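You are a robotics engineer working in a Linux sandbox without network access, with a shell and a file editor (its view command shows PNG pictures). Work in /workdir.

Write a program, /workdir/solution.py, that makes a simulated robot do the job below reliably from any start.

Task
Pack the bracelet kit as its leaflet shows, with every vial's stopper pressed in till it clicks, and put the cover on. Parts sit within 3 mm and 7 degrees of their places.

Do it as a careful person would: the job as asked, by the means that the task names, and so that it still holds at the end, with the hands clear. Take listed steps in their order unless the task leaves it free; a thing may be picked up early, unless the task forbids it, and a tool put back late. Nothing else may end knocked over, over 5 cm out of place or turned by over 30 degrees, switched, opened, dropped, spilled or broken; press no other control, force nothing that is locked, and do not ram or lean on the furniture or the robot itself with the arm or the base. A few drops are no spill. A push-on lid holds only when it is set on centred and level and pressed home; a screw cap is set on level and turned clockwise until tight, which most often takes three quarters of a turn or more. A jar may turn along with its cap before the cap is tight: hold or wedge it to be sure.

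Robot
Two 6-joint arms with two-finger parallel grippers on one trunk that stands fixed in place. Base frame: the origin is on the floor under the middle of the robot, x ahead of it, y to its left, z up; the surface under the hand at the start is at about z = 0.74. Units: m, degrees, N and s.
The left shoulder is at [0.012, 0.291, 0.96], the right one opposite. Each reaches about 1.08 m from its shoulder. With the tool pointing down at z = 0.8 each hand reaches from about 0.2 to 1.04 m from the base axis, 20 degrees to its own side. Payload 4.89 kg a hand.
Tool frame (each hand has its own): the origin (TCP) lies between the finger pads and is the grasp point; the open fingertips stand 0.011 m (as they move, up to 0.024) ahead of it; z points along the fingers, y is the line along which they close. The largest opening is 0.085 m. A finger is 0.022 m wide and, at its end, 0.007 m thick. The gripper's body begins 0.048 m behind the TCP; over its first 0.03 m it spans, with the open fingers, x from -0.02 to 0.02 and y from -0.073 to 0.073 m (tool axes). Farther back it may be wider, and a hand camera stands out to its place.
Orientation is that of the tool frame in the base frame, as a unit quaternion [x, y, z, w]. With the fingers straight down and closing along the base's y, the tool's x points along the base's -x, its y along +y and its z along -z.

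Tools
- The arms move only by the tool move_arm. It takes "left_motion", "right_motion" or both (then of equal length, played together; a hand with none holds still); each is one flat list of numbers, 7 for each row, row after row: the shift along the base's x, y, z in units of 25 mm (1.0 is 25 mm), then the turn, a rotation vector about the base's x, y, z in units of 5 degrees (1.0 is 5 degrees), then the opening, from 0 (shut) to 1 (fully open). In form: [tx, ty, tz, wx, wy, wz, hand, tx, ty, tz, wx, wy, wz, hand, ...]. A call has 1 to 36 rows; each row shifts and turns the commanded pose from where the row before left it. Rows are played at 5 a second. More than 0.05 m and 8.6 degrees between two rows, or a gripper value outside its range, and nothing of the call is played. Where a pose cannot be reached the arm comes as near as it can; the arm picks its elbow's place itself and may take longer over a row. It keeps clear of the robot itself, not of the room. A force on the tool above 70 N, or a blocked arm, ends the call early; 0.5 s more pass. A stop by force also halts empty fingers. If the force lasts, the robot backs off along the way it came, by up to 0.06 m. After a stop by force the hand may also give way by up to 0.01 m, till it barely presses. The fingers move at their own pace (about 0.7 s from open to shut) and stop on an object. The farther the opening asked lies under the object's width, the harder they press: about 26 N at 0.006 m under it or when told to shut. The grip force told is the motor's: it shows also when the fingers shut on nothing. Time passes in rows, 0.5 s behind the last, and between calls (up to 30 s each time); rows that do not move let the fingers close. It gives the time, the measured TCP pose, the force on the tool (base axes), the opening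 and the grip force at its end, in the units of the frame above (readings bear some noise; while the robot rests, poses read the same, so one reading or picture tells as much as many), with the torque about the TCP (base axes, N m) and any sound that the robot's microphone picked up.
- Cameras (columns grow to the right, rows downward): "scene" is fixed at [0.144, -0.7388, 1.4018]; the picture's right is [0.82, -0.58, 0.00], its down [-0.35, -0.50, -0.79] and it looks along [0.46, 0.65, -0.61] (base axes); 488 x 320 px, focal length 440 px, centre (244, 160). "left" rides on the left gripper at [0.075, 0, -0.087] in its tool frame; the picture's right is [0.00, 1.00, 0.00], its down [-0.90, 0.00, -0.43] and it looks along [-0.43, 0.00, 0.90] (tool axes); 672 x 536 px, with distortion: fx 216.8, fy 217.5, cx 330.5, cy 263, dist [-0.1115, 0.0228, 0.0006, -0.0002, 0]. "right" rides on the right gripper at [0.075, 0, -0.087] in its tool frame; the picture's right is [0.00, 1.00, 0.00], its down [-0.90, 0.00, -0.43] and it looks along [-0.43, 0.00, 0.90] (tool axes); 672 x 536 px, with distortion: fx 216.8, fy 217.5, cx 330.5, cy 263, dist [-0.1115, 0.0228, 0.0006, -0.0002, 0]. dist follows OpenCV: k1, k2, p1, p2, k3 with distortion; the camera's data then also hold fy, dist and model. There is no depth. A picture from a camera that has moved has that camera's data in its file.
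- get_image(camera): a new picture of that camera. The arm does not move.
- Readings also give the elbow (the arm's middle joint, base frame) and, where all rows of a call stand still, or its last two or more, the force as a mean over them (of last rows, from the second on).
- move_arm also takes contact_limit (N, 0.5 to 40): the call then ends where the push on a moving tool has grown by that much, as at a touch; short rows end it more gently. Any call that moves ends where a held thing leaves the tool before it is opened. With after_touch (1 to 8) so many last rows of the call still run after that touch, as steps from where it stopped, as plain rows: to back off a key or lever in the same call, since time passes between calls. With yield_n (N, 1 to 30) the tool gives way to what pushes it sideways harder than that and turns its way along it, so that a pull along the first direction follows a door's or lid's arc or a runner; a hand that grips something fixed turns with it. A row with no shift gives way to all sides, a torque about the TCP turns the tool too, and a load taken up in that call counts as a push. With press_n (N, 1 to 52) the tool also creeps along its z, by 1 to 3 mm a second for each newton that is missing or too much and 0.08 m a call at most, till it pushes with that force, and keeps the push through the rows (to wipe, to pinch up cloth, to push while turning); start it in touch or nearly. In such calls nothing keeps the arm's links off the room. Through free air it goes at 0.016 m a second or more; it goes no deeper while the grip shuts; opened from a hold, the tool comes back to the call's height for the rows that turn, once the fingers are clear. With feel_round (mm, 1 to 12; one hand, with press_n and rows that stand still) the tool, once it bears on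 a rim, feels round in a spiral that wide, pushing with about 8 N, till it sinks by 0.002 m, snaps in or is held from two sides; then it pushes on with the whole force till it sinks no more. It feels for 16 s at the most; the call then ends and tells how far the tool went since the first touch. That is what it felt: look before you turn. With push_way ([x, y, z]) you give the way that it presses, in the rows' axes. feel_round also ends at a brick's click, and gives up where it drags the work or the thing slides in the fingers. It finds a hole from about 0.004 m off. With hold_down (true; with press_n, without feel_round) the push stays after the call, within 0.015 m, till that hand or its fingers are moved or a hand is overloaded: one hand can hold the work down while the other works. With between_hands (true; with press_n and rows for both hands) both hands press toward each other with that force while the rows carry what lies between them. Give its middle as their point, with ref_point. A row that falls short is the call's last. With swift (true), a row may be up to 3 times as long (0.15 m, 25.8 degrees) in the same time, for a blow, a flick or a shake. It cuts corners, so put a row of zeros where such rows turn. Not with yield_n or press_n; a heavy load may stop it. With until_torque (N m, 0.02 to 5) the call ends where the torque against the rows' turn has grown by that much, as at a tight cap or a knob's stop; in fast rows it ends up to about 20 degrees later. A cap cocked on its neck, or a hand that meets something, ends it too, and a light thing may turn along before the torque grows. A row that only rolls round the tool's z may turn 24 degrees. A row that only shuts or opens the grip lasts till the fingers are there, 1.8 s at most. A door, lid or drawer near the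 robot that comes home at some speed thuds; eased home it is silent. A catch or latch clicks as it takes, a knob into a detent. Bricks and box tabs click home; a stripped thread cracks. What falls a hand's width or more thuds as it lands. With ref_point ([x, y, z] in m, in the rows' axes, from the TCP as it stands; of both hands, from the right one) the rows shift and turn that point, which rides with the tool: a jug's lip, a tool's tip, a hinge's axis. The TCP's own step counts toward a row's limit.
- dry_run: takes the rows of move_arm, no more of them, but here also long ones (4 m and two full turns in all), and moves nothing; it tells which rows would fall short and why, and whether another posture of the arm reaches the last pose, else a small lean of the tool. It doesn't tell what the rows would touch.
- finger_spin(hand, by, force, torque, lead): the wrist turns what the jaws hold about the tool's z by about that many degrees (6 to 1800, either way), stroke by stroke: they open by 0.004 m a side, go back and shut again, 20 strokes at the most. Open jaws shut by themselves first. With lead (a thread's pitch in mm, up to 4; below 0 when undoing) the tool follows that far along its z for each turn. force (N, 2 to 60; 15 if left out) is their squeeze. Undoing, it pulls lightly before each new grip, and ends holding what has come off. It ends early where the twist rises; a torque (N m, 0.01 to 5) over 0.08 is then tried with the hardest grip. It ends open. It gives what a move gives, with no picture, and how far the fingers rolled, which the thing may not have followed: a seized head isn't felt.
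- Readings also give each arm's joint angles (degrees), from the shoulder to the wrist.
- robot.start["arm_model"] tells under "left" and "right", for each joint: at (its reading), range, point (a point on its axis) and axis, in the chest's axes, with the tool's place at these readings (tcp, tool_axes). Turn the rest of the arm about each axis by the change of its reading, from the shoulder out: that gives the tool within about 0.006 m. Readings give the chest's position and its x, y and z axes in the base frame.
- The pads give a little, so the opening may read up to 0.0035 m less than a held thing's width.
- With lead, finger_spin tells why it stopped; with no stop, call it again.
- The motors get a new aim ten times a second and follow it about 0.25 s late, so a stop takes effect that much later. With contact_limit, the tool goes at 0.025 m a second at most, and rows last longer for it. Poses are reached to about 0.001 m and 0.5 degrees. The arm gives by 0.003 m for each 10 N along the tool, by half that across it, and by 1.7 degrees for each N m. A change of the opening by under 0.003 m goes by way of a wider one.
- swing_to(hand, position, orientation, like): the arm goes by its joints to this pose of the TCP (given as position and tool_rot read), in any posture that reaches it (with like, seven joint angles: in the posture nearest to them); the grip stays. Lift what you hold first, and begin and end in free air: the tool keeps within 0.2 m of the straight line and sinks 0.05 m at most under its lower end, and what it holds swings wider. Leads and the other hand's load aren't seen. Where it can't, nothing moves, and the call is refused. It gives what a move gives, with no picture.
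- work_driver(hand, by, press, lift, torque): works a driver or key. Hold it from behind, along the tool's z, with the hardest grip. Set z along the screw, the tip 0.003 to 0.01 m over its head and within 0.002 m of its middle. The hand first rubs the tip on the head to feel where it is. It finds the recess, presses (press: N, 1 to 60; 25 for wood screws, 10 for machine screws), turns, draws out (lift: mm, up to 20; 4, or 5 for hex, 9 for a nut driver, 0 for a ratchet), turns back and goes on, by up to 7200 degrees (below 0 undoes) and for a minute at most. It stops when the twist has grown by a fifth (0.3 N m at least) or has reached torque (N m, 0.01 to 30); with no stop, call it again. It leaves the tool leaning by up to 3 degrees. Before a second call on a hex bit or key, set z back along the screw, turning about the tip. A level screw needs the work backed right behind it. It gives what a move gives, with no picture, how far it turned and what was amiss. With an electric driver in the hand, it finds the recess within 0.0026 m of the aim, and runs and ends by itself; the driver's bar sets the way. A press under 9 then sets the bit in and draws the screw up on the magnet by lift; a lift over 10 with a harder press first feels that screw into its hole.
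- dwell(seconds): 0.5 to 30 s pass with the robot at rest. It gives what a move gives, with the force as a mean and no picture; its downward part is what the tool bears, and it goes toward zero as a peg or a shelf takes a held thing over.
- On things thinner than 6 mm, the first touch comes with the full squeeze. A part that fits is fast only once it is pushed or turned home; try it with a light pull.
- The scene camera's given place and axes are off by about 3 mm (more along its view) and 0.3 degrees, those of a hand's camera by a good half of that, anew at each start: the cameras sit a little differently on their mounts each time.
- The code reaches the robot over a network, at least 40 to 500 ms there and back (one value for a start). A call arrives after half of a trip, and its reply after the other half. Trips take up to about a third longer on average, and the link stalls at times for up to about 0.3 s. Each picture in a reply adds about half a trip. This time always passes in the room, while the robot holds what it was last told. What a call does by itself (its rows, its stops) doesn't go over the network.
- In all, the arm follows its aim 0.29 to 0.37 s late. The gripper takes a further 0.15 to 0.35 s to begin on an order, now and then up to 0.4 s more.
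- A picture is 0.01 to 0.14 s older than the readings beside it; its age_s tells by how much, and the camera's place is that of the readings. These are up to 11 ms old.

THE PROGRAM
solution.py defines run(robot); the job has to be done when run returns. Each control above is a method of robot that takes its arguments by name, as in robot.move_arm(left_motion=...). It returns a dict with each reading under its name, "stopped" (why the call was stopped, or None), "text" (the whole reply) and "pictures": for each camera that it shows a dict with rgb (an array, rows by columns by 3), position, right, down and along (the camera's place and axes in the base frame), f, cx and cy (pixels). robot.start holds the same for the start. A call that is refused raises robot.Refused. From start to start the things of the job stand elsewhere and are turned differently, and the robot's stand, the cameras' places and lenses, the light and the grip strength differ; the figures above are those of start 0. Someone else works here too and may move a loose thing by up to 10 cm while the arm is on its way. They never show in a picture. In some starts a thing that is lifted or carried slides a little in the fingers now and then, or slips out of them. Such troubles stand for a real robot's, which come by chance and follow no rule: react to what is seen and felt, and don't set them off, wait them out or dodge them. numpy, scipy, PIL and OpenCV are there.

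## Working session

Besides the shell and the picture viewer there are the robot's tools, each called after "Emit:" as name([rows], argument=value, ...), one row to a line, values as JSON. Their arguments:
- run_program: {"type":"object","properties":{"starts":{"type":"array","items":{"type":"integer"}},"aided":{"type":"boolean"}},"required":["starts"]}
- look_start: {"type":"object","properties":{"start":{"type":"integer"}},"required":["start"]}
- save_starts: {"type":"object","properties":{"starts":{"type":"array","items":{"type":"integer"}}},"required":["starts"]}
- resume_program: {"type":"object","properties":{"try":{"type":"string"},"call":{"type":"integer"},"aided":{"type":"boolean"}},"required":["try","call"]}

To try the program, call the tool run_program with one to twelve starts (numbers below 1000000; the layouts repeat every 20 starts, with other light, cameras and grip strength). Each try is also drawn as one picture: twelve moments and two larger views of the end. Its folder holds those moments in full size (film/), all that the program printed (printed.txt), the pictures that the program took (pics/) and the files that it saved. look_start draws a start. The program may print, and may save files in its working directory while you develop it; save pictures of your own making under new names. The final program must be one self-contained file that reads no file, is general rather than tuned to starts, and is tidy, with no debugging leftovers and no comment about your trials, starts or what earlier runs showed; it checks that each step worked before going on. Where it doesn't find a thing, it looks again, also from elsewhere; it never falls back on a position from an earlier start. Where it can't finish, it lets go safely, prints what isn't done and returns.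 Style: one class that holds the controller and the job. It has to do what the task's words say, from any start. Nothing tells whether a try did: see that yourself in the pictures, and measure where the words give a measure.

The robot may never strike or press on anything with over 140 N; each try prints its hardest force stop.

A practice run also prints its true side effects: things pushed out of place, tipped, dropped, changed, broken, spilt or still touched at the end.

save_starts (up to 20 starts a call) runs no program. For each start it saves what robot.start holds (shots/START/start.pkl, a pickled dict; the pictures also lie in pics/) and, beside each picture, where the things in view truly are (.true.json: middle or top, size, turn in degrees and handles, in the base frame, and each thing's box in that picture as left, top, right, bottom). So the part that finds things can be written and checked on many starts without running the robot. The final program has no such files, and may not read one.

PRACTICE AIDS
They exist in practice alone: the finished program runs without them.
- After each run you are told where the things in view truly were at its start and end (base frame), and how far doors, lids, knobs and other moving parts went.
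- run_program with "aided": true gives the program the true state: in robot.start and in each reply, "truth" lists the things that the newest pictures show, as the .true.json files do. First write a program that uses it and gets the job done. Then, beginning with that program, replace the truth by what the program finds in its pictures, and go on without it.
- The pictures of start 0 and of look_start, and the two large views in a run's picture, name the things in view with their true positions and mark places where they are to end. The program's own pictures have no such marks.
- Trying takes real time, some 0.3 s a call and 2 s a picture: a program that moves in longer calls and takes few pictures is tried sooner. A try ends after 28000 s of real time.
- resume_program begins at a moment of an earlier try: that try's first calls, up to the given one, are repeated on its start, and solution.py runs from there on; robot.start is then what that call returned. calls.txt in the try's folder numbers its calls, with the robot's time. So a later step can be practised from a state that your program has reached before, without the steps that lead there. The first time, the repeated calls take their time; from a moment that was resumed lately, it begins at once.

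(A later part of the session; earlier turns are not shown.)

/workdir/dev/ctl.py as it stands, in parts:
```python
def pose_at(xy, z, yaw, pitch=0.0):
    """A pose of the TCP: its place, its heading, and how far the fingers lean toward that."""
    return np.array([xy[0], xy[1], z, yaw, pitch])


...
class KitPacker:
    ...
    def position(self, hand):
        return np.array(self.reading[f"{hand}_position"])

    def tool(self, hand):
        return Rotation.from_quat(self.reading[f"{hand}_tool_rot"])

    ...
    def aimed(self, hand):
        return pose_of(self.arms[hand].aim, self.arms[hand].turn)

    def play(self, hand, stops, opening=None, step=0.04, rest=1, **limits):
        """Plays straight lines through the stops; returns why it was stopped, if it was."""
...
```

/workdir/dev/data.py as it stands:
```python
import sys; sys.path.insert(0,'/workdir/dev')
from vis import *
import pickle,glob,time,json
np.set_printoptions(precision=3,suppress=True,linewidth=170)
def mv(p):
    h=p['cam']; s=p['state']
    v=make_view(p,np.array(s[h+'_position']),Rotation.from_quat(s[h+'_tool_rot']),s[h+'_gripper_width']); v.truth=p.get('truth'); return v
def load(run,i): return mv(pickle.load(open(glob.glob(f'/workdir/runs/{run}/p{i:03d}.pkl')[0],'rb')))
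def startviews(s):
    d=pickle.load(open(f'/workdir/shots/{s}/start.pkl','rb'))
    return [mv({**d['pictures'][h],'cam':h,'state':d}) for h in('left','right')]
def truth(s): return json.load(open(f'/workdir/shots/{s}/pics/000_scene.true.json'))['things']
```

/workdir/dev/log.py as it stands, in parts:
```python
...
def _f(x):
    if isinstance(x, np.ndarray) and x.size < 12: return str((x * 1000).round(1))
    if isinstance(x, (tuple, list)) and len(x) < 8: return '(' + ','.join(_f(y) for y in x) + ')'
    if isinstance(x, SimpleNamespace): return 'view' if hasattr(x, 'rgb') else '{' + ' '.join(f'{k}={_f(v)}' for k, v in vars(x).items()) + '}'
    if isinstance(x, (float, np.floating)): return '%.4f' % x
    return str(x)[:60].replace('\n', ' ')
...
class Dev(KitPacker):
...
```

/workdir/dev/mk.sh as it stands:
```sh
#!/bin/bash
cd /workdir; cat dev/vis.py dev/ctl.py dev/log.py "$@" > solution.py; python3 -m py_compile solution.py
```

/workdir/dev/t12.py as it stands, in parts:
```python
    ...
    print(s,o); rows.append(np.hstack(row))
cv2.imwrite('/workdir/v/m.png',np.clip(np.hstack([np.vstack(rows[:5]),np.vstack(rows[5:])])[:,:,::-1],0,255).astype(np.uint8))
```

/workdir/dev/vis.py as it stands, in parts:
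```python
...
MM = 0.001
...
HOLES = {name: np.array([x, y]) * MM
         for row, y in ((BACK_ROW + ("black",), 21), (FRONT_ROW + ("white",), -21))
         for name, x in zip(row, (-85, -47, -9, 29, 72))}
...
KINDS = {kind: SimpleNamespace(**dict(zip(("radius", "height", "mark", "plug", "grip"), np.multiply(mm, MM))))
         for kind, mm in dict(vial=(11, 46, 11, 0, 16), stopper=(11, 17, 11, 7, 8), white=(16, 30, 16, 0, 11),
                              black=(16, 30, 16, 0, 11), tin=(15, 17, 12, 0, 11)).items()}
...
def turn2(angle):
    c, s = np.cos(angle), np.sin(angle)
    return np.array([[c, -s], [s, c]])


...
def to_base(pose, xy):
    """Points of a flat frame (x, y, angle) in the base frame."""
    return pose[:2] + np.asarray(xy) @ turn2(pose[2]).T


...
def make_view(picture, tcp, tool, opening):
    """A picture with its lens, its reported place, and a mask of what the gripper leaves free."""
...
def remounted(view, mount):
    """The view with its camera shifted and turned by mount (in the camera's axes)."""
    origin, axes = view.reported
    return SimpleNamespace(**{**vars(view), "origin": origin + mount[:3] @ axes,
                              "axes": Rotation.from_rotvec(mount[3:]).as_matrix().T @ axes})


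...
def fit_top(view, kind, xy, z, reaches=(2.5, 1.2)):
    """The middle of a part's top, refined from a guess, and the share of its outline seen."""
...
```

```bash
cd /workdir && for r in 009_start0 009_start1; do grep -B7 -A0 "< pick None" runs/$r/log.txt | cut -c1-200; grep "loose" runs/$r/log.txt | cut -c1-700; done; cd dev; python3 - <<'E'
from data import *
B={'left':np.array([.06,.42]),'right':np.array([.06,-.42])}
for s in range(20):
    tr=truth(s); T=[t for t in tr if 'tray' in t['name']][0]; P=np.r_[T['centre'][:2],np.radians(T['yaw'])]; o=[]
    for t in tr:
        n=t['name'].split()[0]; n={'clasp':'black'}.get(n,n)
        if n in HOLES or 'cover' in t['name']:
            h=to_base(P,HOLES.get(n,np.zeros(2))); o.append((min(max(np.linalg.norm(b-h),np.linalg.norm(b-t['centre'][:2])) for b in B.values()),n))
    print(s,P[:2],T['yaw'],'%.3f %s'%max(o),'tray from hands',[round(float(np.linalg.norm(b-P[:2])),3) for b in B.values()],[ (t['centre'][:2],t['yaw']) for t in tr if 'cover' in t['name']])
E
```

```text
    pic #306 right pick
       fit_top (stopper,[ 638.4 -293.6],0.7570,(4,2.5000,1.2000)) -> ([ 638.6 -293.2],0.8958,0.0110)
    #307 t577 right [ 638.2 -292.2  809.2] err [-0.3  0.9 -1.5] rot [ 0.23 -0.11  0.11] yaw -0 F [-0.2, 0.0, 0.1] M [0.01, 0.0, 0.01] w 0.0337  
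    #308 t578 right [ 638.2 -293.6  811.1] err [-0.4 -0.4  0.3] rot [-0.34  0.23  0.11] yaw -0 F [-0.4, -0.1, 1.2] M [0.01, 0.02, 0.02] w 0.0337  
    #309 t581 right [ 638.8 -294.9  773.2] err [ 0.4 -1.5  0.5] rot [ 0.11 -0.23  0.06] yaw 0 F [1.3, 0.6, 0.5] M [0.01, 0.0, 0.0] w 0.0337 {'step': 0.004, 'rest': 0, 'contact_limit': 5} 
    pic #310 right pick
       fit_top (stopper,[ 638.6 -293.2],0.7570) -> ([ 636.8 -291.6],0.1458,0.0101)
  < pick None
  loose [('white', None, '[403.4 211.4]', 0.88), ('stopper', None, '[ 450.9 -291.1]', 0.77), ('vial', 'purple', '[437.2 -74.8]', 0.75), ('stopper', None, '[530.9 138.9]', 0.75), ('stopper', None, '[369.7  98.9]', 0.75), ('stopper', None, '[432.2  18.9]', 0.75), ('stopper', None, '[428.4 112.7]', 0.74), ('stopper', None, '[ 434.7 -122.3]', 0.74), ('stopper', None, '[ 552.2 -228.6]', 0.73), ('vial', 'red', '[367.2 -52.3]', 0.73), ('stopper', None, '[ 638.4 -293.6]', 0.73), ('vial', 'orange', '[550.9 196.4]', 0.72), ('vial', 'green', '[602.2  81.4]', 0.69), ('vial', 'teal', '[594.7 147.7]', 0.69), ('vial', 'yellow', '[ 374.7 -178.6]', 0.68), ('tin', None, '[667.2 197.7]', 0.68), ('vial', 'pink'
  loose [('white', None, '[402.6 211.3]', 0.87), ('stopper', None, '[ 692.6 -369.9]', 0.7), ('tin', None, '[667.6 197.6]', 0.67), ('black', None, '[ 697.6 -249.9]', 0.63)] [ 689.7  -81.1 1611.8]
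    pic #84 left pick
       fit_top (vial,[806.9 234.6],0.7860,(4,2.5000,1.2000)) -> ([806.8 234.2],1.0000,0.0111)
    #85 t181 left [808.8 233.6 840.9] err [ 2.  -0.6  1.1] rot [-0.47 -0.13 -0.41] yaw -60 F [-0.4, 0.2, 0.0] M [0.0, 0.01, -0.02] w 0.0346  
    #86 t183 left [806.8 234.2 839.9] err [0.  0.  0.1] rot [0.33 0.34 0.1 ] yaw -60 F [0.0, -0.2, -0.6] M [0.01, 0.0, 0.0] w 0.0346  
    #87 t186 left [804.9 235.9 794. ] err [-1.9  1.7  0.3] rot [0.13 0.23 0.05] yaw -60 F [0.3, -0.4, -0.2] M [0.03, 0.01, 0.02] w 0.0346 {'step': 0.004, 'rest': 0, 'contact_limit': 5} 
    pic #88 left pick
       fit_top (vial,[806.8 234.2],0.7860) -> ([808.3 235.8],0.1667,0.0111)
  < pick None
--
    #280 t612 left [579.4 132.6 900.3] err [-0.4  2.8  0.3] rot [-0.23 -0.34  0.11] yaw -0 F [0.7, 0.0, 0.5] M [0.05, -0.03, 0.02] w 0.0344  
    #281 t614 left [579.5 129.3 899.2] err [-0.3 -0.5 -0.8] rot [0.46 0.11 0.11] yaw -0 F [0.4, 0.0, -0.1] M [-0.02, 0.0, 0.05] w 0.0344  
    pic #282 left pick
       fit_top (stopper,[554.8 129.8],0.7570,(4,2.5000,1.2000)) -> ([554.5 129.8],0.9375,0.0109)
    #283 t617 left [555.2 129.5 808.5] err [ 0.7 -0.3 -2.3] rot [-0.11  0.23  0.11] yaw -0 F [0.7, -0.2, -0.2] M [0.0, -0.03, -0.03] w 0.0344  
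    #284 t618 left [554.2 129.1 810.9] err [-0.3 -0.7  0.1] rot [ 0.    0.   -0.11] yaw -0 F [0.3, -0.2, 0.4] M [0.03, 0.04, 0.02] w 0.0344  
    #285 t621 left [554.7 127.9 774.4] err [ 0.3 -1.5  1.7] rot [ 0.    0.   -0.06] yaw -0 F [-0.5, 0.2, 0.8] M [0.0, -0.01, -0.02] w 0.0344 {'step': 0.004, 'rest': 0, 'contact_limit': 5} 
  < pick None
--
    #447 t947 left [813.  342.7 899.5] err [ 2.4 -1.9 -0.5] rot [ 0.11 -0.23  0.11] yaw -0 F [0.3, 0.5, -0.5] M [-0.02, -0.02, -0.03] w 0.0423  
    #448 t948 left [810.  345.8 900.4] err [-0.6  1.2  0.4] rot [0.23 0.23 0.11] yaw -0 F [0.1, 0.1, -0.1] M [-0.03, -0.01, 0.0] w 0.0423  
    pic #449 left pick
       fit_top (tin,[785.6 344.6],0.7570,(4,2.5000,1.2000)) -> ([785.4 344.8],1.0000,0.0114)
    #450 t951 left [782.8 346.4 809.7] err [-2.6  1.6 -0.7] rot [-0.34  0.11  0.11] yaw -0 F [0.5, -0.7, 0.5] M [0.01, -0.01, -0.01] w 0.0423  
    #451 t953 left [785.8 344.6 811.2] err [ 0.4 -0.2  0.8] rot [0.23 0.   0.11] yaw -0 F [0.6, -0.2, 0.2] M [-0.01, -0.01, -0.02] w 0.0423  
    #452 t956 left [786.1 345.4 771.2] err [0.5 0.7 1.8] rot [0.23 0.   0.06] yaw 0 F [-1.0, -0.1, 0.8] M [0.03, -0.02, 0.01] w 0.0423 {'step': 0.004, 'rest': 0, 'contact_limit': 5} 
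  < pick None
  loose [('white', None, '[755.7 280.8]', 0.85), ('vial', 'orange', '[806.9 234.6]', 0.77), ('vial', 'red', '[ 674.4 -140.4]', 0.77), ('black', None, '[606.9 -29.2]', 0.77), ('vial', 'green', '[586.9 214.6]', 0.76), ('stopper', None, '[668.2 -67.9]', 0.76), ('vial', 'teal', '[579.4 325.8]', 0.76), ('vial', 'pink', '[ 545.7 -170.4]', 0.76), ('vial', 'yellow', '[814.4 -69.2]', 0.75), ('stopper', None, '[733.2 -30.4]', 0.75), ('vial', 'purple', '[656.9 314.6]', 0.75), ('stopper', None, '[555.7 129.6]', 0.75), ('stopper', None, '[544.4  58.3]', 0.74), ('stopper', None, '[835.7 324.6]', 0.74), ('stopper', None, '[523.2 249.6]', 0.73), ('stopper', None, '[526.9 355.8]', 0.73), ('tin', None, '[785.
  loose [('white', None, '[756.  279.8]', 0.87), ('black', None, '[606. -29.]', 0.77), ('stopper', None, '[733.5 -30.2]', 0.77), ('stopper', None, '[544.8  58.5]', 0.76), ('stopper', None, '[554.8 129.8]', 0.76), ('stopper', None, '[668.5 -67.7]', 0.76), ('vial', 'teal', '[579.8 326. ]', 0.76), ('vial', 'green', '[586.  214.8]', 0.75), ('stopper', None, '[523.5 249.8]', 0.74), ('vial', 'yellow', '[814.8 -69. ]', 0.74), ('stopper', None, '[527.3 356. ]', 0.74), ('stopper', None, '[836.  324.8]', 0.74), ('vial', 'purple', '[657.3 314.8]', 0.73), ('vial', 'orange', '[806.  233.5]', 0.72), ('tin', None, '[786.  344.8]', 0.71), ('stopper', None, '[511. 116.]', 0.71), ('vial', 'pink', '[ 546.  -17
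  loose [('white', None, '[755.6 279.6]', 0.85), ('black', None, '[606.9 -29.1]', 0.77), ('stopper', None, '[668.1 -67.9]', 0.77), ('stopper', None, '[555.6 129.6]', 0.76), ('stopper', None, '[835.6 324.6]', 0.74), ('stopper', None, '[523.1 249.6]', 0.74), ('stopper', None, '[526.9 355.9]', 0.73), ('stopper', None, '[510.6 115.9]', 0.72), ('tin', None, '[785.6 344.6]', 0.71)] [ 820.1   62.2 1569. ]
  loose [('tin', None, '[785.1 344.8]', 0.71)] [ 820.1   62.4 1569.3]
0 [ 0.523 -0.07 ] -89.0 0.742 black tray from hands [0.674, 0.58] [([0.691, -0.081], -88.0)]
1 [0.697 0.117] -90.0 0.855 yellow tray from hands [0.705, 0.833] [([0.81, 0.09], -90.0)]
2 [0.63  0.044] -92.0 0.795 kit tray from hands [0.683, 0.735] [([0.755, 0.033], -88.0)]
3 [ 0.539 -0.009] -90.0 0.739 kit tray from hands [0.643, 0.631] [([0.676, -0.012], -90.0)]
4 [0.575 0.09 ] -90.0 0.774 blue tray from hands [0.612, 0.725] [([0.73, 0.146], -85.0)]
5 [ 0.53  -0.006] -92.0 0.714 kit tray from hands [0.634, 0.626] [([0.67, -0.049], -93.0)]
6 [ 0.625 -0.06 ] -90.0 0.809 orange tray from hands [0.741, 0.67] [([0.785, -0.071], -90.0)]
7 [ 0.527 -0.037] -92.0 0.691 kit tray from hands [0.653, 0.604] [([0.666, -0.087], 91.0)]
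8 [ 0.499 -0.042] 74.0 0.701 teal tray from hands [0.637, 0.579] [([0.642, 0.033], -90.0)]
9 [0.525 0.14 ] -90.0 0.808 red tray from hands [0.543, 0.728] [([0.665, 0.155], -100.0)]
10 [0.527 0.088] -86.0 0.745 red tray from hands [0.573, 0.69] [([0.665, 0.073], -95.0)]
11 [ 0.525 -0.035] -89.0 0.728 kit tray from hands [0.651, 0.604] [([0.694, -0.063], -86.0)]
12 [ 0.584 -0.051] -96.0 0.755 kit tray from hands [0.705, 0.641] [([0.741, -0.094], -93.0)]
13 [0.577 0.142] -91.0 0.835 red tray from hands [0.587, 0.764] [([0.723, 0.124], -83.0)]
14 [ 0.628 -0.162] -97.0 0.793 blue tray from hands [0.813, 0.624] [([0.769, -0.083], -82.0)]
15 [0.637 0.09 ] -92.0 0.845 red tray from hands [0.665, 0.77] [([0.776, 0.084], -89.0)]
16 [0.675 0.09 ] -90.0 0.871 red tray from hands [0.698, 0.799] [([0.816, 0.106], -90.0)]
17 [0.541 0.098] -113.0 0.766 blue tray from hands [0.579, 0.707] [([0.716, 0.085], -92.0)]
18 [ 0.525 -0.01 ] -90.0 0.716 kit tray from hands [0.633, 0.62] [([0.656, 0.023], -91.0)]
19 [0.59  0.088] -85.0 0.764 kit tray from hands [0.625, 0.734] [([0.722, 0.039], -90.0)]
```

```bash
cd /workdir/dev && cat > e6.py <<'E'
def run(robot):
    s=Dev(robot); h='left'
    def err(): return _f(s.position(h)-s.arms[h].aim)+str(np.degrees((s.tool(h)*s.arms[h].turn.inv()).as_rotvec()).round(1))
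    s.play('right',[pose_at((0.45,-0.52),1.05,0)])
    P=[pose_at((0.7,0.3),0.9,0),pose_at((0.55,0.1),0.9,1),pose_at((0.8,0.2),0.9,-1),pose_at((0.8,0.2),1.0,-1),pose_at((0.8,0.2),0.9,-1),pose_at((0.45,0.15),0.9,0)]
    for step in (0.04,0.015):
        for p in P:
            s.play(h,[p],step=step,rest=0); o=err(); t0=s.reading['t']
            for i in range(4): s.play(h,[],rest=1); o+=' %.1f '%(s.reading['t']-t0)+_f(s.position(h)-s.arms[h].aim)
            print(step,o)
E
./mk.sh dev/e6.py
```

```text
(no output)
```

Emit:
run_program(starts=[1], aided=true)

```text
start 1: the program ran to its end; ended at 97 s after 61 calls; force stops 0; side effects: none; picture: runs/010_start1/film.png
truly, at the start (base frame, m): kit tray middle [0.697, 0.117, 0.75], turned -90.0 degrees; red bead vial middle [0.674, -0.141, 0.763], turned 86.0 degrees; orange bead vial middle [0.807, 0.234, 0.763], turned 0.0 degrees; yellow bead vial middle [0.814, -0.07, 0.763], turned -160.0 degrees; green bead vial middle [0.587, 0.214, 0.763], turned -21.0 degrees; teal bead vial middle [0.58, 0.325, 0.763], turned -67.0 degrees; blue bead vial middle [0.786, -0.135, 0.763], turned 163.0 degrees; purple bead vial middle [0.657, 0.315, 0.763], turned -169.0 degrees; pink bead vial middle [0.545, -0.172, 0.763], turned -38.0 degrees; black elastic reel middle [0.607, -0.03, 0.755], turned -71.0 degrees; white elastic reel middle [0.756, 0.28, 0.755], turned 108.0 degrees; clasp tin middle [0.785, 0.344, 0.748], turned -126.0 degrees; kit cover middle [0.81, 0.09, 0.783], turned -90.0 degrees; vial stopper middle [0.51, 0.115, 0.748], turned -29.0 degrees; vial stopper middle [0.523, 0.249, 0.748], turned 120.0 degrees; vial stopper middle [0.836, 0.324, 0.748], turned 77.0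 degrees
truly, at the end (base frame, m): kit tray middle [0.697, 0.117, 0.75], turned -90.0 degrees; red bead vial middle [0.674, -0.141, 0.763], turned 86.0 degrees; orange bead vial middle [0.807, 0.234, 0.763], turned 0.0 degrees; yellow bead vial middle [0.814, -0.07, 0.763], turned -160.0 degrees; green bead vial middle [0.587, 0.214, 0.763], turned -21.0 degrees; teal bead vial middle [0.58, 0.325, 0.763], turned -67.0 degrees; blue bead vial middle [0.786, -0.135, 0.763], turned 163.0 degrees; purple bead vial middle [0.657, 0.315, 0.763], turned -169.0 degrees; pink bead vial middle [0.545, -0.172, 0.763], turned -38.0 degrees; black elastic reel middle [0.607, -0.03, 0.755], turned -71.0 degrees; white elastic reel middle [0.756, 0.28, 0.755], turned 108.0 degrees; clasp tin middle [0.785, 0.344, 0.748], turned -126.0 degrees; kit cover middle [0.81, 0.09, 0.783], turned -90.0 degrees; vial stopper middle [0.51, 0.115, 0.748], turned -29.0 degrees; vial stopper middle [0.523, 0.249, 0.748], turned 120.0 degrees; vial stopper middle [0.836, 0.324, 0.748], turned 77.0 degrees
0.04 [ 0.6 -0.6  0.4][0. 0. 0.] 1.1 [ 0.6 -0.6  0.2] 2.2 [ 0.6 -0.5  0.2] 3.3 [ 0.6 -0.6  0.2] 4.4 [ 0.6 -0.6  0.2]
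0.04 [-0.2  0.2  0.7][ 0.3  0.  -0.1] 1.1 [-0.1  0.3  0.7] 2.2 [-0.1  0.3  0.7] 3.3 [-0.1  0.3  0.7] 4.4 [-0.1  0.3  0.7]
0.04 [-0.5  0.5 -0. ][-0.   0.2  0.1] 1.1 [-0.5  0.4 -0. ] 2.2 [-0.5  0.4 -0. ] 3.3 [-0.5  0.4 -0. ] 4.4 [-0.5  0.4 -0. ]
0.04 [-1.1  1.1  0.1][-0.1 -0.1  0.1] 1.1 [-1.   1.1 -0.1] 2.2 [-1.   1.1 -0.1] 3.3 [-1.   1.1 -0.1] 4.4 [-1.   1.1 -0.1]
0.04 [-1.8  0.1  0.5][0.  0.  0.1] 1.1 [-1.8  0.2  0.7] 2.1 [-1.8  0.2  0.7] 3.2 [-1.8  0.1  0.7] 4.4 [-1.8  0.1  0.7]
0.04 [-2.2 -1.6 -0.7][0.2 0.1 0. ] 1.0 [-1.8 -1.6 -0.9] 2.1 [-1.8 -1.6 -0.9] 3.2 [-1.8 -1.6 -0.9] 4.3 [-1.8 -1.6 -0.9]
0.015 [-0.7  0.5 -0.9][ 0.2  0.2 -0.1] 1.1 [-0.7  0.5 -0.9] 2.2 [-0.7  0.5 -0.9] 3.3 [-0.7  0.5 -0.9] 4.4 [-0.7  0.5 -0.9]
0.015 [-1.1  0.1  0.3][ 0.2 -0.1  0.1] 1.1 [-1.1  0.2  0.2] 2.2 [-1.1  0.2  0.3] 3.3 [-1.1  0.2  0.3] 4.3 [-1.1  0.2  0.2]
0.015 [-0.3  0.4 -0.8][ 0.1 -0.2  0.1] 1.1 [-0.3  0.2 -0.7] 2.2 [-0.3  0.2 -0.8] 3.3 [-0.3  0.2 -0.7] 4.4 [-0.3  0.2 -0.8]
0.015 [-1.3  0.3  0.6][ 0.1 -0.2  0.1] 1.1 [-1.2  0.3  0.4] 2.2 [-1.2  0.3  0.4] 3.3 [-1.2  0.3  0.4] 4.4 [-1.2  0.3  0.4]
0.015 [-0.2  0.1 -0.1][ 0.1 -0.2  0.1] 1.2 [-0.2  0.1 -0. ] 2.3 [-0.2  0.1 -0. ] 3.4 [-0.2  0.1 -0. ] 4.5 [-0.2  0.1 -0. ]
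0.015 [-1.  -1.   0.2][ 0.1 -0.2  0.1] 1.1 [-0.8 -0.9  0.2] 2.2 [-0.8 -0.9  0.2] 3.3 [-0.8 -0.9  0.2] 4.4 [-0.8 -0.9  0.2]
```

```bash
cd /workdir/dev && cat > e6.py <<'E'
def run(robot):
    s=Dev(robot); h='left'; D=[]; rng=np.random.default_rng(0)
    def rec(tag): D.append((tag,s.aimed(h),s.position(h)-s.arms[h].aim,(s.tool(h)*s.arms[h].turn.inv()).as_rotvec(),s.reading['left_joint angles']))
    def by(d,tag,**k):
        p=s.aimed(h); p[:3]+=np.array(d)*MM; s.play(h,[p],rest=0,**k); rec(tag)
    s.play('right',[pose_at((0.45,-0.52),1.05,0)])
    for i in range(30):
        s.play(h,[pose_at((rng.uniform(.45,.78),rng.uniform(0,.3)),0.97,rng.uniform(-1.5,1.5))],rest=0); rec('far')
        by((0,0,-60),'down'); by((0,0,-15),'slow',step=0.004,contact_limit=6);  by((0,0,-6),'slow2',step=0.004,contact_limit=6)
    for p in (pose_at((0.7,0.1),0.93,0),pose_at((0.5,0.2),0.93,1)):
        s.play(h,[p]); rec('far')
        for d,t,n in (((0,0,-0.7),'z-',14),((0.3,0,0),'x+',12),((-0.3,0,0),'x-',12),((0,0.3,0),'y+',12),((0,-0.3,0),'y-',12)):
            for i in range(n): by(d,t)
    pickle.dump(D,open('D.pkl','wb'))
E
./mk.sh dev/e6.py
```

```text
(no output)
```

Emit:
run_program(starts=[1], aided=true)

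```text
start 1: the program ran to its end; ended at 416 s after 247 calls; force stops 0; side effects: none; picture: runs/011_start1/film.png
truly, at the start (base frame, m): kit tray middle [0.697, 0.117, 0.75], turned -90.0 degrees; red bead vial middle [0.674, -0.141, 0.763], turned 86.0 degrees; orange bead vial middle [0.807, 0.234, 0.763], turned 0.0 degrees; yellow bead vial middle [0.814, -0.07, 0.763], turned -160.0 degrees; green bead vial middle [0.587, 0.214, 0.763], turned -21.0 degrees; teal bead vial middle [0.58, 0.325, 0.763], turned -67.0 degrees; blue bead vial middle [0.786, -0.135, 0.763], turned 163.0 degrees; purple bead vial middle [0.657, 0.315, 0.763], turned -169.0 degrees; pink bead vial middle [0.545, -0.172, 0.763], turned -38.0 degrees; black elastic reel middle [0.607, -0.03, 0.755], turned -71.0 degrees; white elastic reel middle [0.756, 0.28, 0.755], turned 108.0 degrees; clasp tin middle [0.785, 0.344, 0.748], turned -126.0 degrees; kit cover middle [0.81, 0.09, 0.783], turned -90.0 degrees; vial stopper middle [0.51, 0.115, 0.748], turned -29.0 degrees; vial stopper middle [0.523, 0.249, 0.748], turned 120.0 degrees; vial stopper middle [0.836, 0.324, 0.748], turned 77.0 degrees
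truly, at the end (base frame, m): kit tray middle [0.697, 0.117, 0.75], turned -90.0 degrees; red bead vial middle [0.674, -0.141, 0.763], turned 86.0 degrees; orange bead vial middle [0.807, 0.234, 0.763], turned 0.0 degrees; yellow bead vial middle [0.814, -0.07, 0.763], turned -160.0 degrees; green bead vial middle [0.587, 0.214, 0.763], turned -21.0 degrees; teal bead vial middle [0.58, 0.325, 0.763], turned -67.0 degrees; blue bead vial middle [0.786, -0.135, 0.763], turned 163.0 degrees; purple bead vial middle [0.657, 0.315, 0.763], turned -169.0 degrees; pink bead vial middle [0.545, -0.172, 0.763], turned -38.0 degrees; black elastic reel middle [0.607, -0.03, 0.755], turned -71.0 degrees; white elastic reel middle [0.756, 0.28, 0.755], turned 108.0 degrees; clasp tin middle [0.785, 0.344, 0.748], turned -126.0 degrees; kit cover middle [0.81, 0.09, 0.783], turned -90.0 degrees; vial stopper middle [0.51, 0.115, 0.748], turned -29.0 degrees; vial stopper middle [0.523, 0.249, 0.748], turned 120.0 degrees; vial stopper middle [0.836, 0.324, 0.748], turned 77.0 degrees
```

```bash
cd /workdir && python3 - <<'E'
import pickle,numpy as np
np.set_printoptions(precision=2,suppress=True,linewidth=220)
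D=pickle.load(open('runs/011_start1/D.pkl','rb'))
for t in ('far','down','slow','slow2'):
    E=np.array([d[2] for d in D[:120] if d[0]==t])*1000; print(t,E.mean(0),E.std(0),np.abs(E-E.mean(0)).max(0))
A=np.array([d[2] for d in D[:120]]).reshape(30,4,3)*1000
print('diffs',[(A[:,k+1]-A[:,k]).std(0) for k in range(3)])
print(A[:,:,0].T.round(1)); print(A[:,:,1].T.round(1))
R=D[120:]
for o in (0,63):
    p0=R[o][1][:3]; i=o+1
    for t,n in (('z-',14),('x+',12),('x-',12),('y+',12),('y-',12)):
        X=np.array([d[1][:3]+d[2]-p0 for d in R[i:i+n]])*1000; i+=n; print(t,' | '.join(' '.join('%.1f'%v for v in X[:,k]) for k in range(3)))
E
```

```text
far [-0.35 -0.11  0.32] [0.64 0.77 0.68] [1.45 1.99 2.28]
down [-0.43  0.42  0.2 ] [1.08 0.93 0.91] [2.17 2.32 2.1 ]
slow [-0.11  0.02  0.15] [0.48 0.47 0.51] [1.01 1.18 1.35]
slow2 [-0.03  0.1   0.08] [0.43 0.5  0.45] [0.97 1.7  0.98]
diffs [array([1.19, 0.98, 0.94]), array([0.94, 0.76, 0.76]), array([0.57, 0.54, 0.44])]
[[-1.1 -0.3  1.   0.2 -0.6 -0.4 -0.6 -0.4 -0.9 -1.4  0.3  1.1 -0.3  0.3 -0.3  0.2 -0.5 -0.1 -1.3 -1.2 -0.2 -0.5  0.1  0.1 -0.6 -1.3 -0.4 -0.4  0.5 -1.4]
 [-0.6  0.7 -0.2  0.2  0.5 -2.6 -1.2  0.2 -1.2  0.1 -1.9  0.5 -1.5 -0.5  0.  -1.6 -1.6 -0.2 -2.  -2.1 -0.5 -1.   0.5 -0.4 -1.   1.2 -0.4  1.7  1.1  1. ]
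 [ 0.   0.6 -0.   0.5 -0.4 -0.  -1.  -0.8 -0.3  0.2  0.1  0.5 -0.2  0.2 -0.4 -0.1 -0.6 -0.4 -1.1 -0.9  0.2 -0.3  0.2 -0.7  0.2  0.1 -0.1 -0.   0.2  0.9]
 [ 0.2 -0.5  0.1  0.4 -0.2 -0.   0.2  0.4 -0.3 -0.7 -0.1  0.3 -0.5  0.5 -0.1  0.   0.2 -0.2 -0.7  0.4  0.3 -0.1  0.3 -0.9 -0.4  0.1 -1.   0.7  0.2  0.5]]
[[ 0.1 -1.  -0.7  0.3 -0.8  0.4 -0.9  0.1  0.7 -0.   0.5 -0.3 -0.7  1.   0.2 -0.1  1.2 -1.1 -1.7  0.8  0.7 -0.5  0.1 -0.   1.  -0.5  0.2  0.1 -0.3 -2.1]
 [ 1.   0.9  0.6  0.   0.1 -0.7 -0.4 -1.3  2.   1.7  0.8  0.9 -0.6  1.   0.2  0.5  0.2  1.3 -1.3  0.2  0.6  1.1  1.7  1.7  0.1  1.1  0.3 -0.1  0.9 -1.9]
 [ 0.2 -0.3 -0.6 -0.2 -0.1  0.1 -0.6 -0.9  0.8  0.5  0.3  0.2 -0.   0.6  0.2  0.1 -0.   0.3 -0.7 -0.4 -0.4 -0.3  0.4  0.4 -0.4  0.6  0.3  1.2 -0.1 -0.5]
 [ 0.4  1.  -0.4  0.  -0.3  0.1  0.2 -0.   0.6  1.   0.4  0.1 -0.1  0.7  0.2 -0.2 -0.2  0.4  0.   0.6 -1.6 -0.2  0.3 -0.2 -0.2  0.7  0.2 -0.1  0.  -0.5]]
z- -0.1 -0.2 -0.3 -0.1 0.2 -0.2 -0.2 -0.1 -0.1 -0.1 -0.2 -0.0 -0.4 -0.2 | -0.4 -0.5 -0.7 -0.6 0.5 -0.7 -0.7 -0.5 -0.5 -0.4 -0.5 -0.5 -0.3 -0.5 | -1.0 -1.0 -2.2 -3.1 -2.9 -4.1 -4.0 -5.3 -6.3 -7.3 -7.3 -8.1 -9.2 -10.4
x+ -0.1 0.9 1.0 0.9 1.0 2.0 2.0 2.0 2.0 3.1 3.1 2.9 | -0.4 0.5 0.5 0.5 0.5 0.1 0.1 0.1 0.1 0.9 0.8 -0.1 | -10.4 -10.2 -10.2 -10.2 -10.2 -10.4 -10.4 -10.4 -10.4 -10.4 -10.4 -10.4
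x- 2.9 2.8 2.9 2.0 2.0 2.0 2.0 1.2 1.2 1.2 0.1 0.1 | 0.2 0.2 0.2 0.2 0.2 0.2 0.2 0.4 0.4 0.4 0.6 0.6 | -9.3 -9.4 -9.4 -9.3 -9.4 -9.4 -9.4 -9.5 -9.6 -9.6 -10.2 -10.3
y+ 0.1 0.1 0.2 0.2 0.2 0.2 0.4 -0.2 -0.3 -0.2 -0.2 -0.2 | 0.6 0.6 0.6 0.6 1.6 1.6 2.6 4.0 4.0 4.0 4.0 4.0 | -10.3 -10.3 -9.3 -9.4 -9.6 -9.6 -9.5 -9.4 -9.5 -9.5 -9.5 -9.4
y- -0.2 -0.5 -0.5 -0.5 -0.5 -0.5 -0.5 -0.9 -0.0 0.5 -0.0 0.1 | 4.0 2.8 2.8 2.8 1.7 1.7 1.7 0.7 0.7 1.9 0.4 0.5 | -9.5 -9.2 -9.1 -9.1 -9.4 -9.5 -9.4 -10.4 -10.4 -9.1 -10.4 -10.3
z- 0.6 -0.5 -0.5 -0.4 -0.5 -0.3 0.7 0.6 0.6 0.6 0.6 0.6 -0.3 -0.4 | -0.6 -0.1 -0.1 -0.3 -0.3 -0.4 -0.6 -0.6 -0.6 -0.6 -0.5 -0.5 -0.2 0.0 | -0.1 -1.0 -1.0 -2.1 -3.2 -4.2 -5.0 -5.0 -5.8 -5.8 -7.1 -8.3 -8.9 -10.0
x+ -0.4 0.6 0.6 0.6 0.6 1.9 1.9 1.9 2.5 3.1 3.1 4.2 | 0.0 -0.4 -0.4 -0.4 -0.4 0.4 0.4 0.4 -1.0 0.0 0.0 0.8 | -9.9 -9.9 -9.8 -9.8 -9.8 -10.2 -10.2 -10.2 -9.1 -10.3 -10.3 -10.2
x- 3.1 2.8 2.8 2.8 2.8 2.1 2.1 1.8 0.9 0.6 0.6 -0.3 | 1.2 0.0 0.0 0.0 0.0 0.3 0.2 -0.6 0.6 -0.5 -0.5 -0.3 | -9.9 -10.3 -10.3 -10.3 -10.3 -10.1 -10.2 -10.2 -9.7 -10.0 -9.9 -10.0
y+ -0.3 -0.3 -0.0 0.3 0.3 0.3 0.3 0.3 0.7 -0.5 -0.4 -0.3 | -0.3 -0.3 0.9 1.8 1.7 1.7 1.7 1.7 2.7 2.8 3.9 3.9 | -10.0 -10.0 -9.1 -9.9 -9.9 -9.9 -9.9 -9.9 -10.1 -10.0 -10.0 -10.0
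y- -0.3 -0.4 -0.6 -0.6 0.2 0.2 0.2 -0.1 -0.0 -0.1 -0.1 -0.1 | 3.9 3.9 2.8 2.8 1.9 1.9 1.9 0.6 0.6 0.6 0.6 0.6 | -10.0 -10.0 -10.0 -10.0 -9.8 -9.8 -9.8 -9.9 -9.8 -9.8 -9.8 -9.8
```

```bash
cd /workdir
cat >> dev/data.py <<'E'
def rundir(run): return glob.glob(f'/workdir/runs/{run}*')[0]
def looks(run): return pickle.load(open(rundir(run)+'/looks.pkl','rb'))
def view(run,call):
    L=[l for l in looks(run) if l['call']==call][0]; h=L['hand']; f=f"{rundir(run)}/pics/{call:03d}_{h}"
    p=json.load(open(f+'.json')); p['rgb']=cv2.imread(f+'.png')[:,:,::-1]; s=L['state']
    v=remounted(make_view(p,np.array(s[h+'_position']),Rotation.from_quat(s[h+'_tool_rot']),s[h+'_gripper_width']),L['mount']); v.gain=L['gain']; v.L=L
    v.tcp=np.array(s[h+'_position']); v.tool=Rotation.from_quat(s[h+'_tool_rot']); return v
E
cat > dev/m.py <<'E'
# m.py cols scale crop|- run:call,call ...
import sys,glob,numpy as np,cv2
cols=int(sys.argv[1]); sc=float(sys.argv[2]); crop=None if sys.argv[3]=='-' else [int(a) for a in sys.argv[3].split(',')]
ims=[]
for a in sys.argv[4:]:
    run,cs=a.split(':')
    for c in cs.split(','):
        f=glob.glob(f'/workdir/runs/{run}/pics/{int(c):03d}_*t.png')[0] if c.isdigit() else f'/workdir/runs/{run}/{c}'
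        im=cv2.imread(f)
        if crop: im=im[crop[1]:crop[3],crop[0]:crop[2]]
        im=cv2.resize(im,None,fx=sc,fy=sc,interpolation=cv2.INTER_CUBIC); cv2.putText(im,f"{run[9:]}:{c[:4]}",(3,14),0,0.5,(0,255,255),1); ims.append(im)
H=max(i.shape[0] for i in ims);W=max(i.shape[1] for i in ims)
out=np.zeros((-(-len(ims)//cols)*H,cols*W,3),np.uint8)
for k,im in enumerate(ims): out[k//cols*H:k//cols*H+im.shape[0],k%cols*W:k%cols*W+im.shape[1]]=im
cv2.imwrite('/workdir/v/m.png',out)
E
python3 dev/m.py 2 1.3 100,20,560,400 009_start1:88,leaflet.png 009_start0:391,leaflet.png; ls runs/009_start1/pics | wc -l; ls runs/009_start1/pics | tail -3
```

```text
256
562_left.png
569_left.json
569_left.pngTraceback (most recent call last):
  File "/workdir/dev/m.py", line 8, in <module>
    f=glob.glob(f'/workdir/runs/{run}/pics/{int(c):03d}_*t.png')[0] if c.isdigit() else f'/workdir/runs/{run}/{c}'
      ~~~~~~~~~~~~~~~~~~~~~~~~~~~~~~~~~~~~~~~~~~~~~~~~~~~~~~~~~~^^^
IndexError: list index out of range
```

View /workdir/v/m.png

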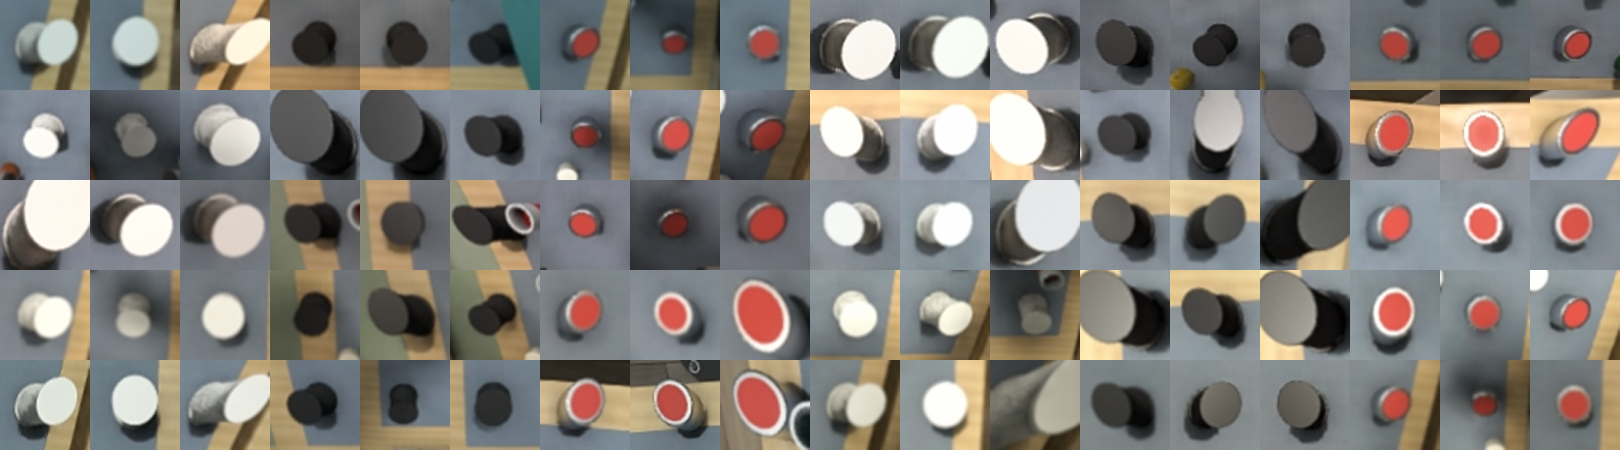

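```bash
cd /workdir && python3 - <<'E'
s=open('dev/data.py').read()
s=s.replace('''f=f"{rundir(run)}/pics/{call:03d}_{h}"''','''f=picfile(run,call)[:-4]''')
s+='''
def picfile(run,call):
    C=[l['call'] for l in looks(run) if l['call']]
    F=sorted([f for f in glob.glob(rundir(run)+'/pics/*.png') if '/000_' not in f],key=lambda f:int(f.split('/')[-1].split('_')[0]))
    return F[C.index(call)]
'''
s=s.replace("def rundir(run): return glob.glob(f'/workdir/runs/{run}*')[0]","def rundir(run): return f'/workdir/runs/{run}'")
open('dev/data.py','w').write(s)
s=open('dev/m.py').read().replace("import sys,glob,numpy as np,cv2","from data import *").replace("glob.glob(f'/workdir/runs/{run}/pics/{int(c):03d}_*t.png')[0]","picfile(run,int(c))")
open('dev/m.py','w').write(s)
E
python3 dev/m.py 2 1.3 100,20,560,400 009_start1:88,leaflet.png 009_start0:391,leaflet.png; tail -2 runs/009_start1/calls.txt
```

```text
515 1079.8 s get_image
516 1085.1 s move_arm
```

View /workdir/v/m.png

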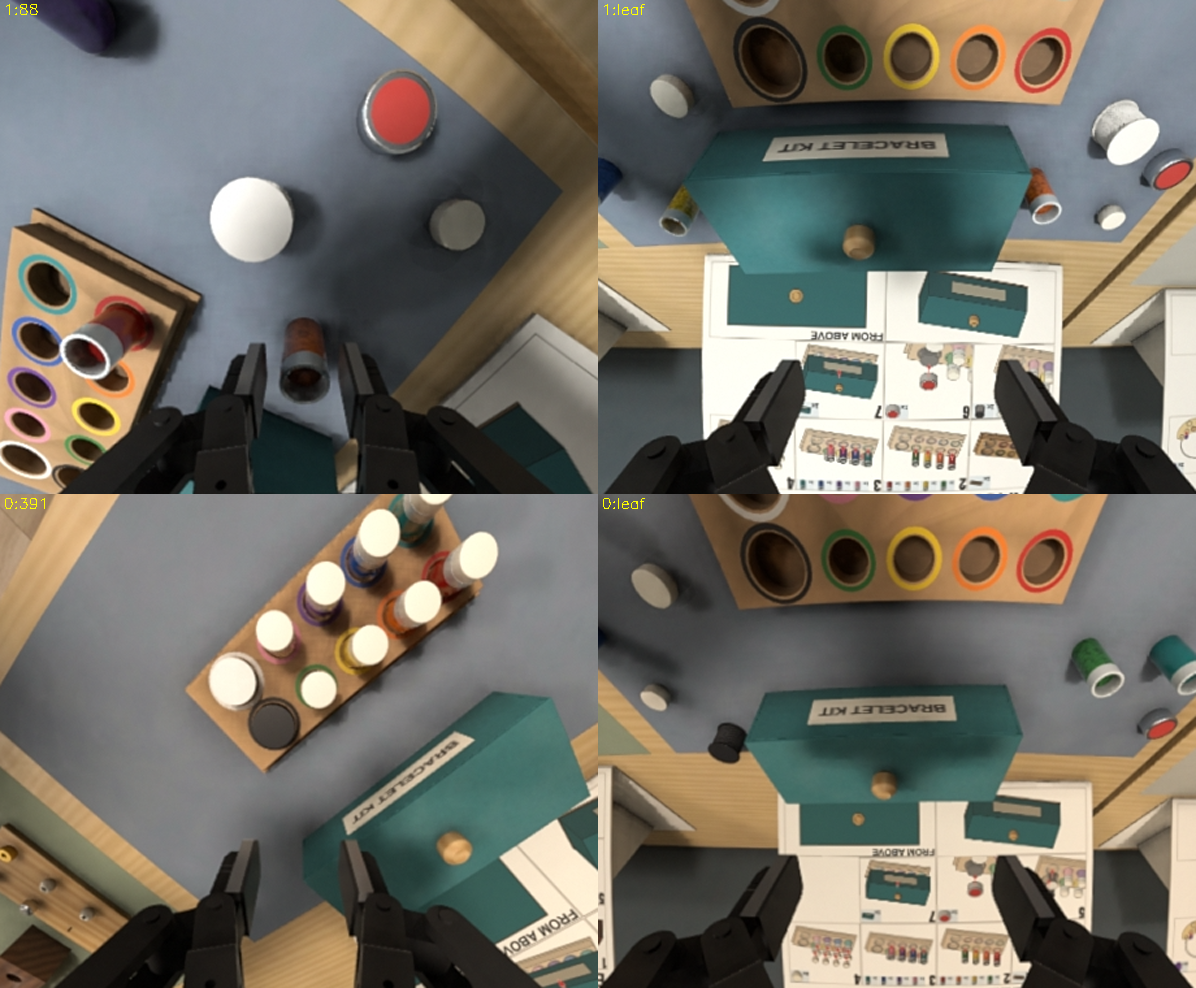

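```bash
cd /workdir/dev && cat > t13.py <<'E'
from data import *
import re
def picks(run):
    txt=open(rundir(run)+'/log.txt').read(); out=[]
    for blk in txt.split('  > pick (')[1:]:
        blk=blk.split('  < pick')[0]; kind=re.search(r'kind=(\w+)',blk)[1]; cs=[int(c) for c in re.findall(r'pic #(\d+)',blk)]
        m=re.search(r'fit_top \(\w+,\[(.*?)\]',blk)
        if len(cs)>=2 and m: out.append((kind,cs[0],cs[1],np.array(m[1].split(),float)/1000))
    return out
if __name__=='__main__':
  for run in sys.argv[1:]:
    R={}
    for kind,a,b,xy in picks(run):
        z=0.74+KINDS[kind].height; A,B=view(run,a),view(run,b); p,s1,*_=fit_top(A,kind,xy,z,(4,2.5,1.2)); q,s2,*_=fit_top(B,kind,p,z)
        yaw=np.arctan2(*(-B.tool.as_matrix()[1::-1,0])); R.setdefault((kind,B.L['hand']),[]).append('%s %.1f/%.1f'%((((q-p)@turn2(yaw))*1000).round(1),s1,s2))
    for k,v in R.items(): print(k,'  '.join(v))
E
python3 t13.py 009_start0 009_start1
```

```text
('vial', 'right') [-0.1  0.3] 0.8/0.7  [-0.6  0.5] 1.0/0.6  [-0.  -0.1] 0.7/0.5  [-0.1  0.3] 0.8/0.7  [-0.3  0.4] 1.0/0.5
('vial', 'left') [0.4 0. ] 0.8/0.9  [0.3 0.1] 0.9/0.9  [0.4 0.2] 0.8/1.0
('stopper', 'right') [-0.   0.2] 0.9/1.0  [-0.   0.1] 0.9/0.9  [-0.2  0.4] 0.9/0.9  [-1.4  1.6] 0.9/0.1  [0.1 0.2] 0.8/0.9
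('stopper', 'left') [0.1 0. ] 1.0/1.0  [0.1 0.1] 0.9/1.0  [-0.1  0.1] 0.9/1.0  [-0.2 -0.3] 0.8/1.0
('white', 'left') [-0.3  0.2] 0.8/0.9
('black', 'right') [ 0.1 -0.2] 0.8/0.9
('vial', 'right') [0.4 0.4] 0.9/1.0  [ 0.1 -0.2] 1.0/0.3  [0.3 0.3] 0.9/1.0  [0.3 0.4] 0.9/0.9
('vial', 'left') [-0.5  2. ] 1.0/0.2  [ 0.5 -0.1] 0.9/1.0  [0.2 0.3] 0.9/0.8  [ 0.4 -0.1] 0.8/0.7  [-0.5 -0.4] 0.8/0.7
('stopper', 'right') [-0.   0.6] 0.9/1.0  [0.3 0.4] 0.8/1.0
('stopper', 'left') [0.3 0.1] 0.9/1.0  [ 0.4 -0.1] 0.9/1.0  [ 0.2 -0.4] 0.9/1.0  [0.1 0. ] 0.9/1.0  [0.4 0.2] 0.9/1.0  [0.2 0.1] 0.9/1.0
('white', 'left') [0.3 0.1] 0.9/1.0
('black', 'right') [-0.1  0. ] 0.7/0.8
('tin', 'left') [0.1 0.1] 1.0/1.0
```

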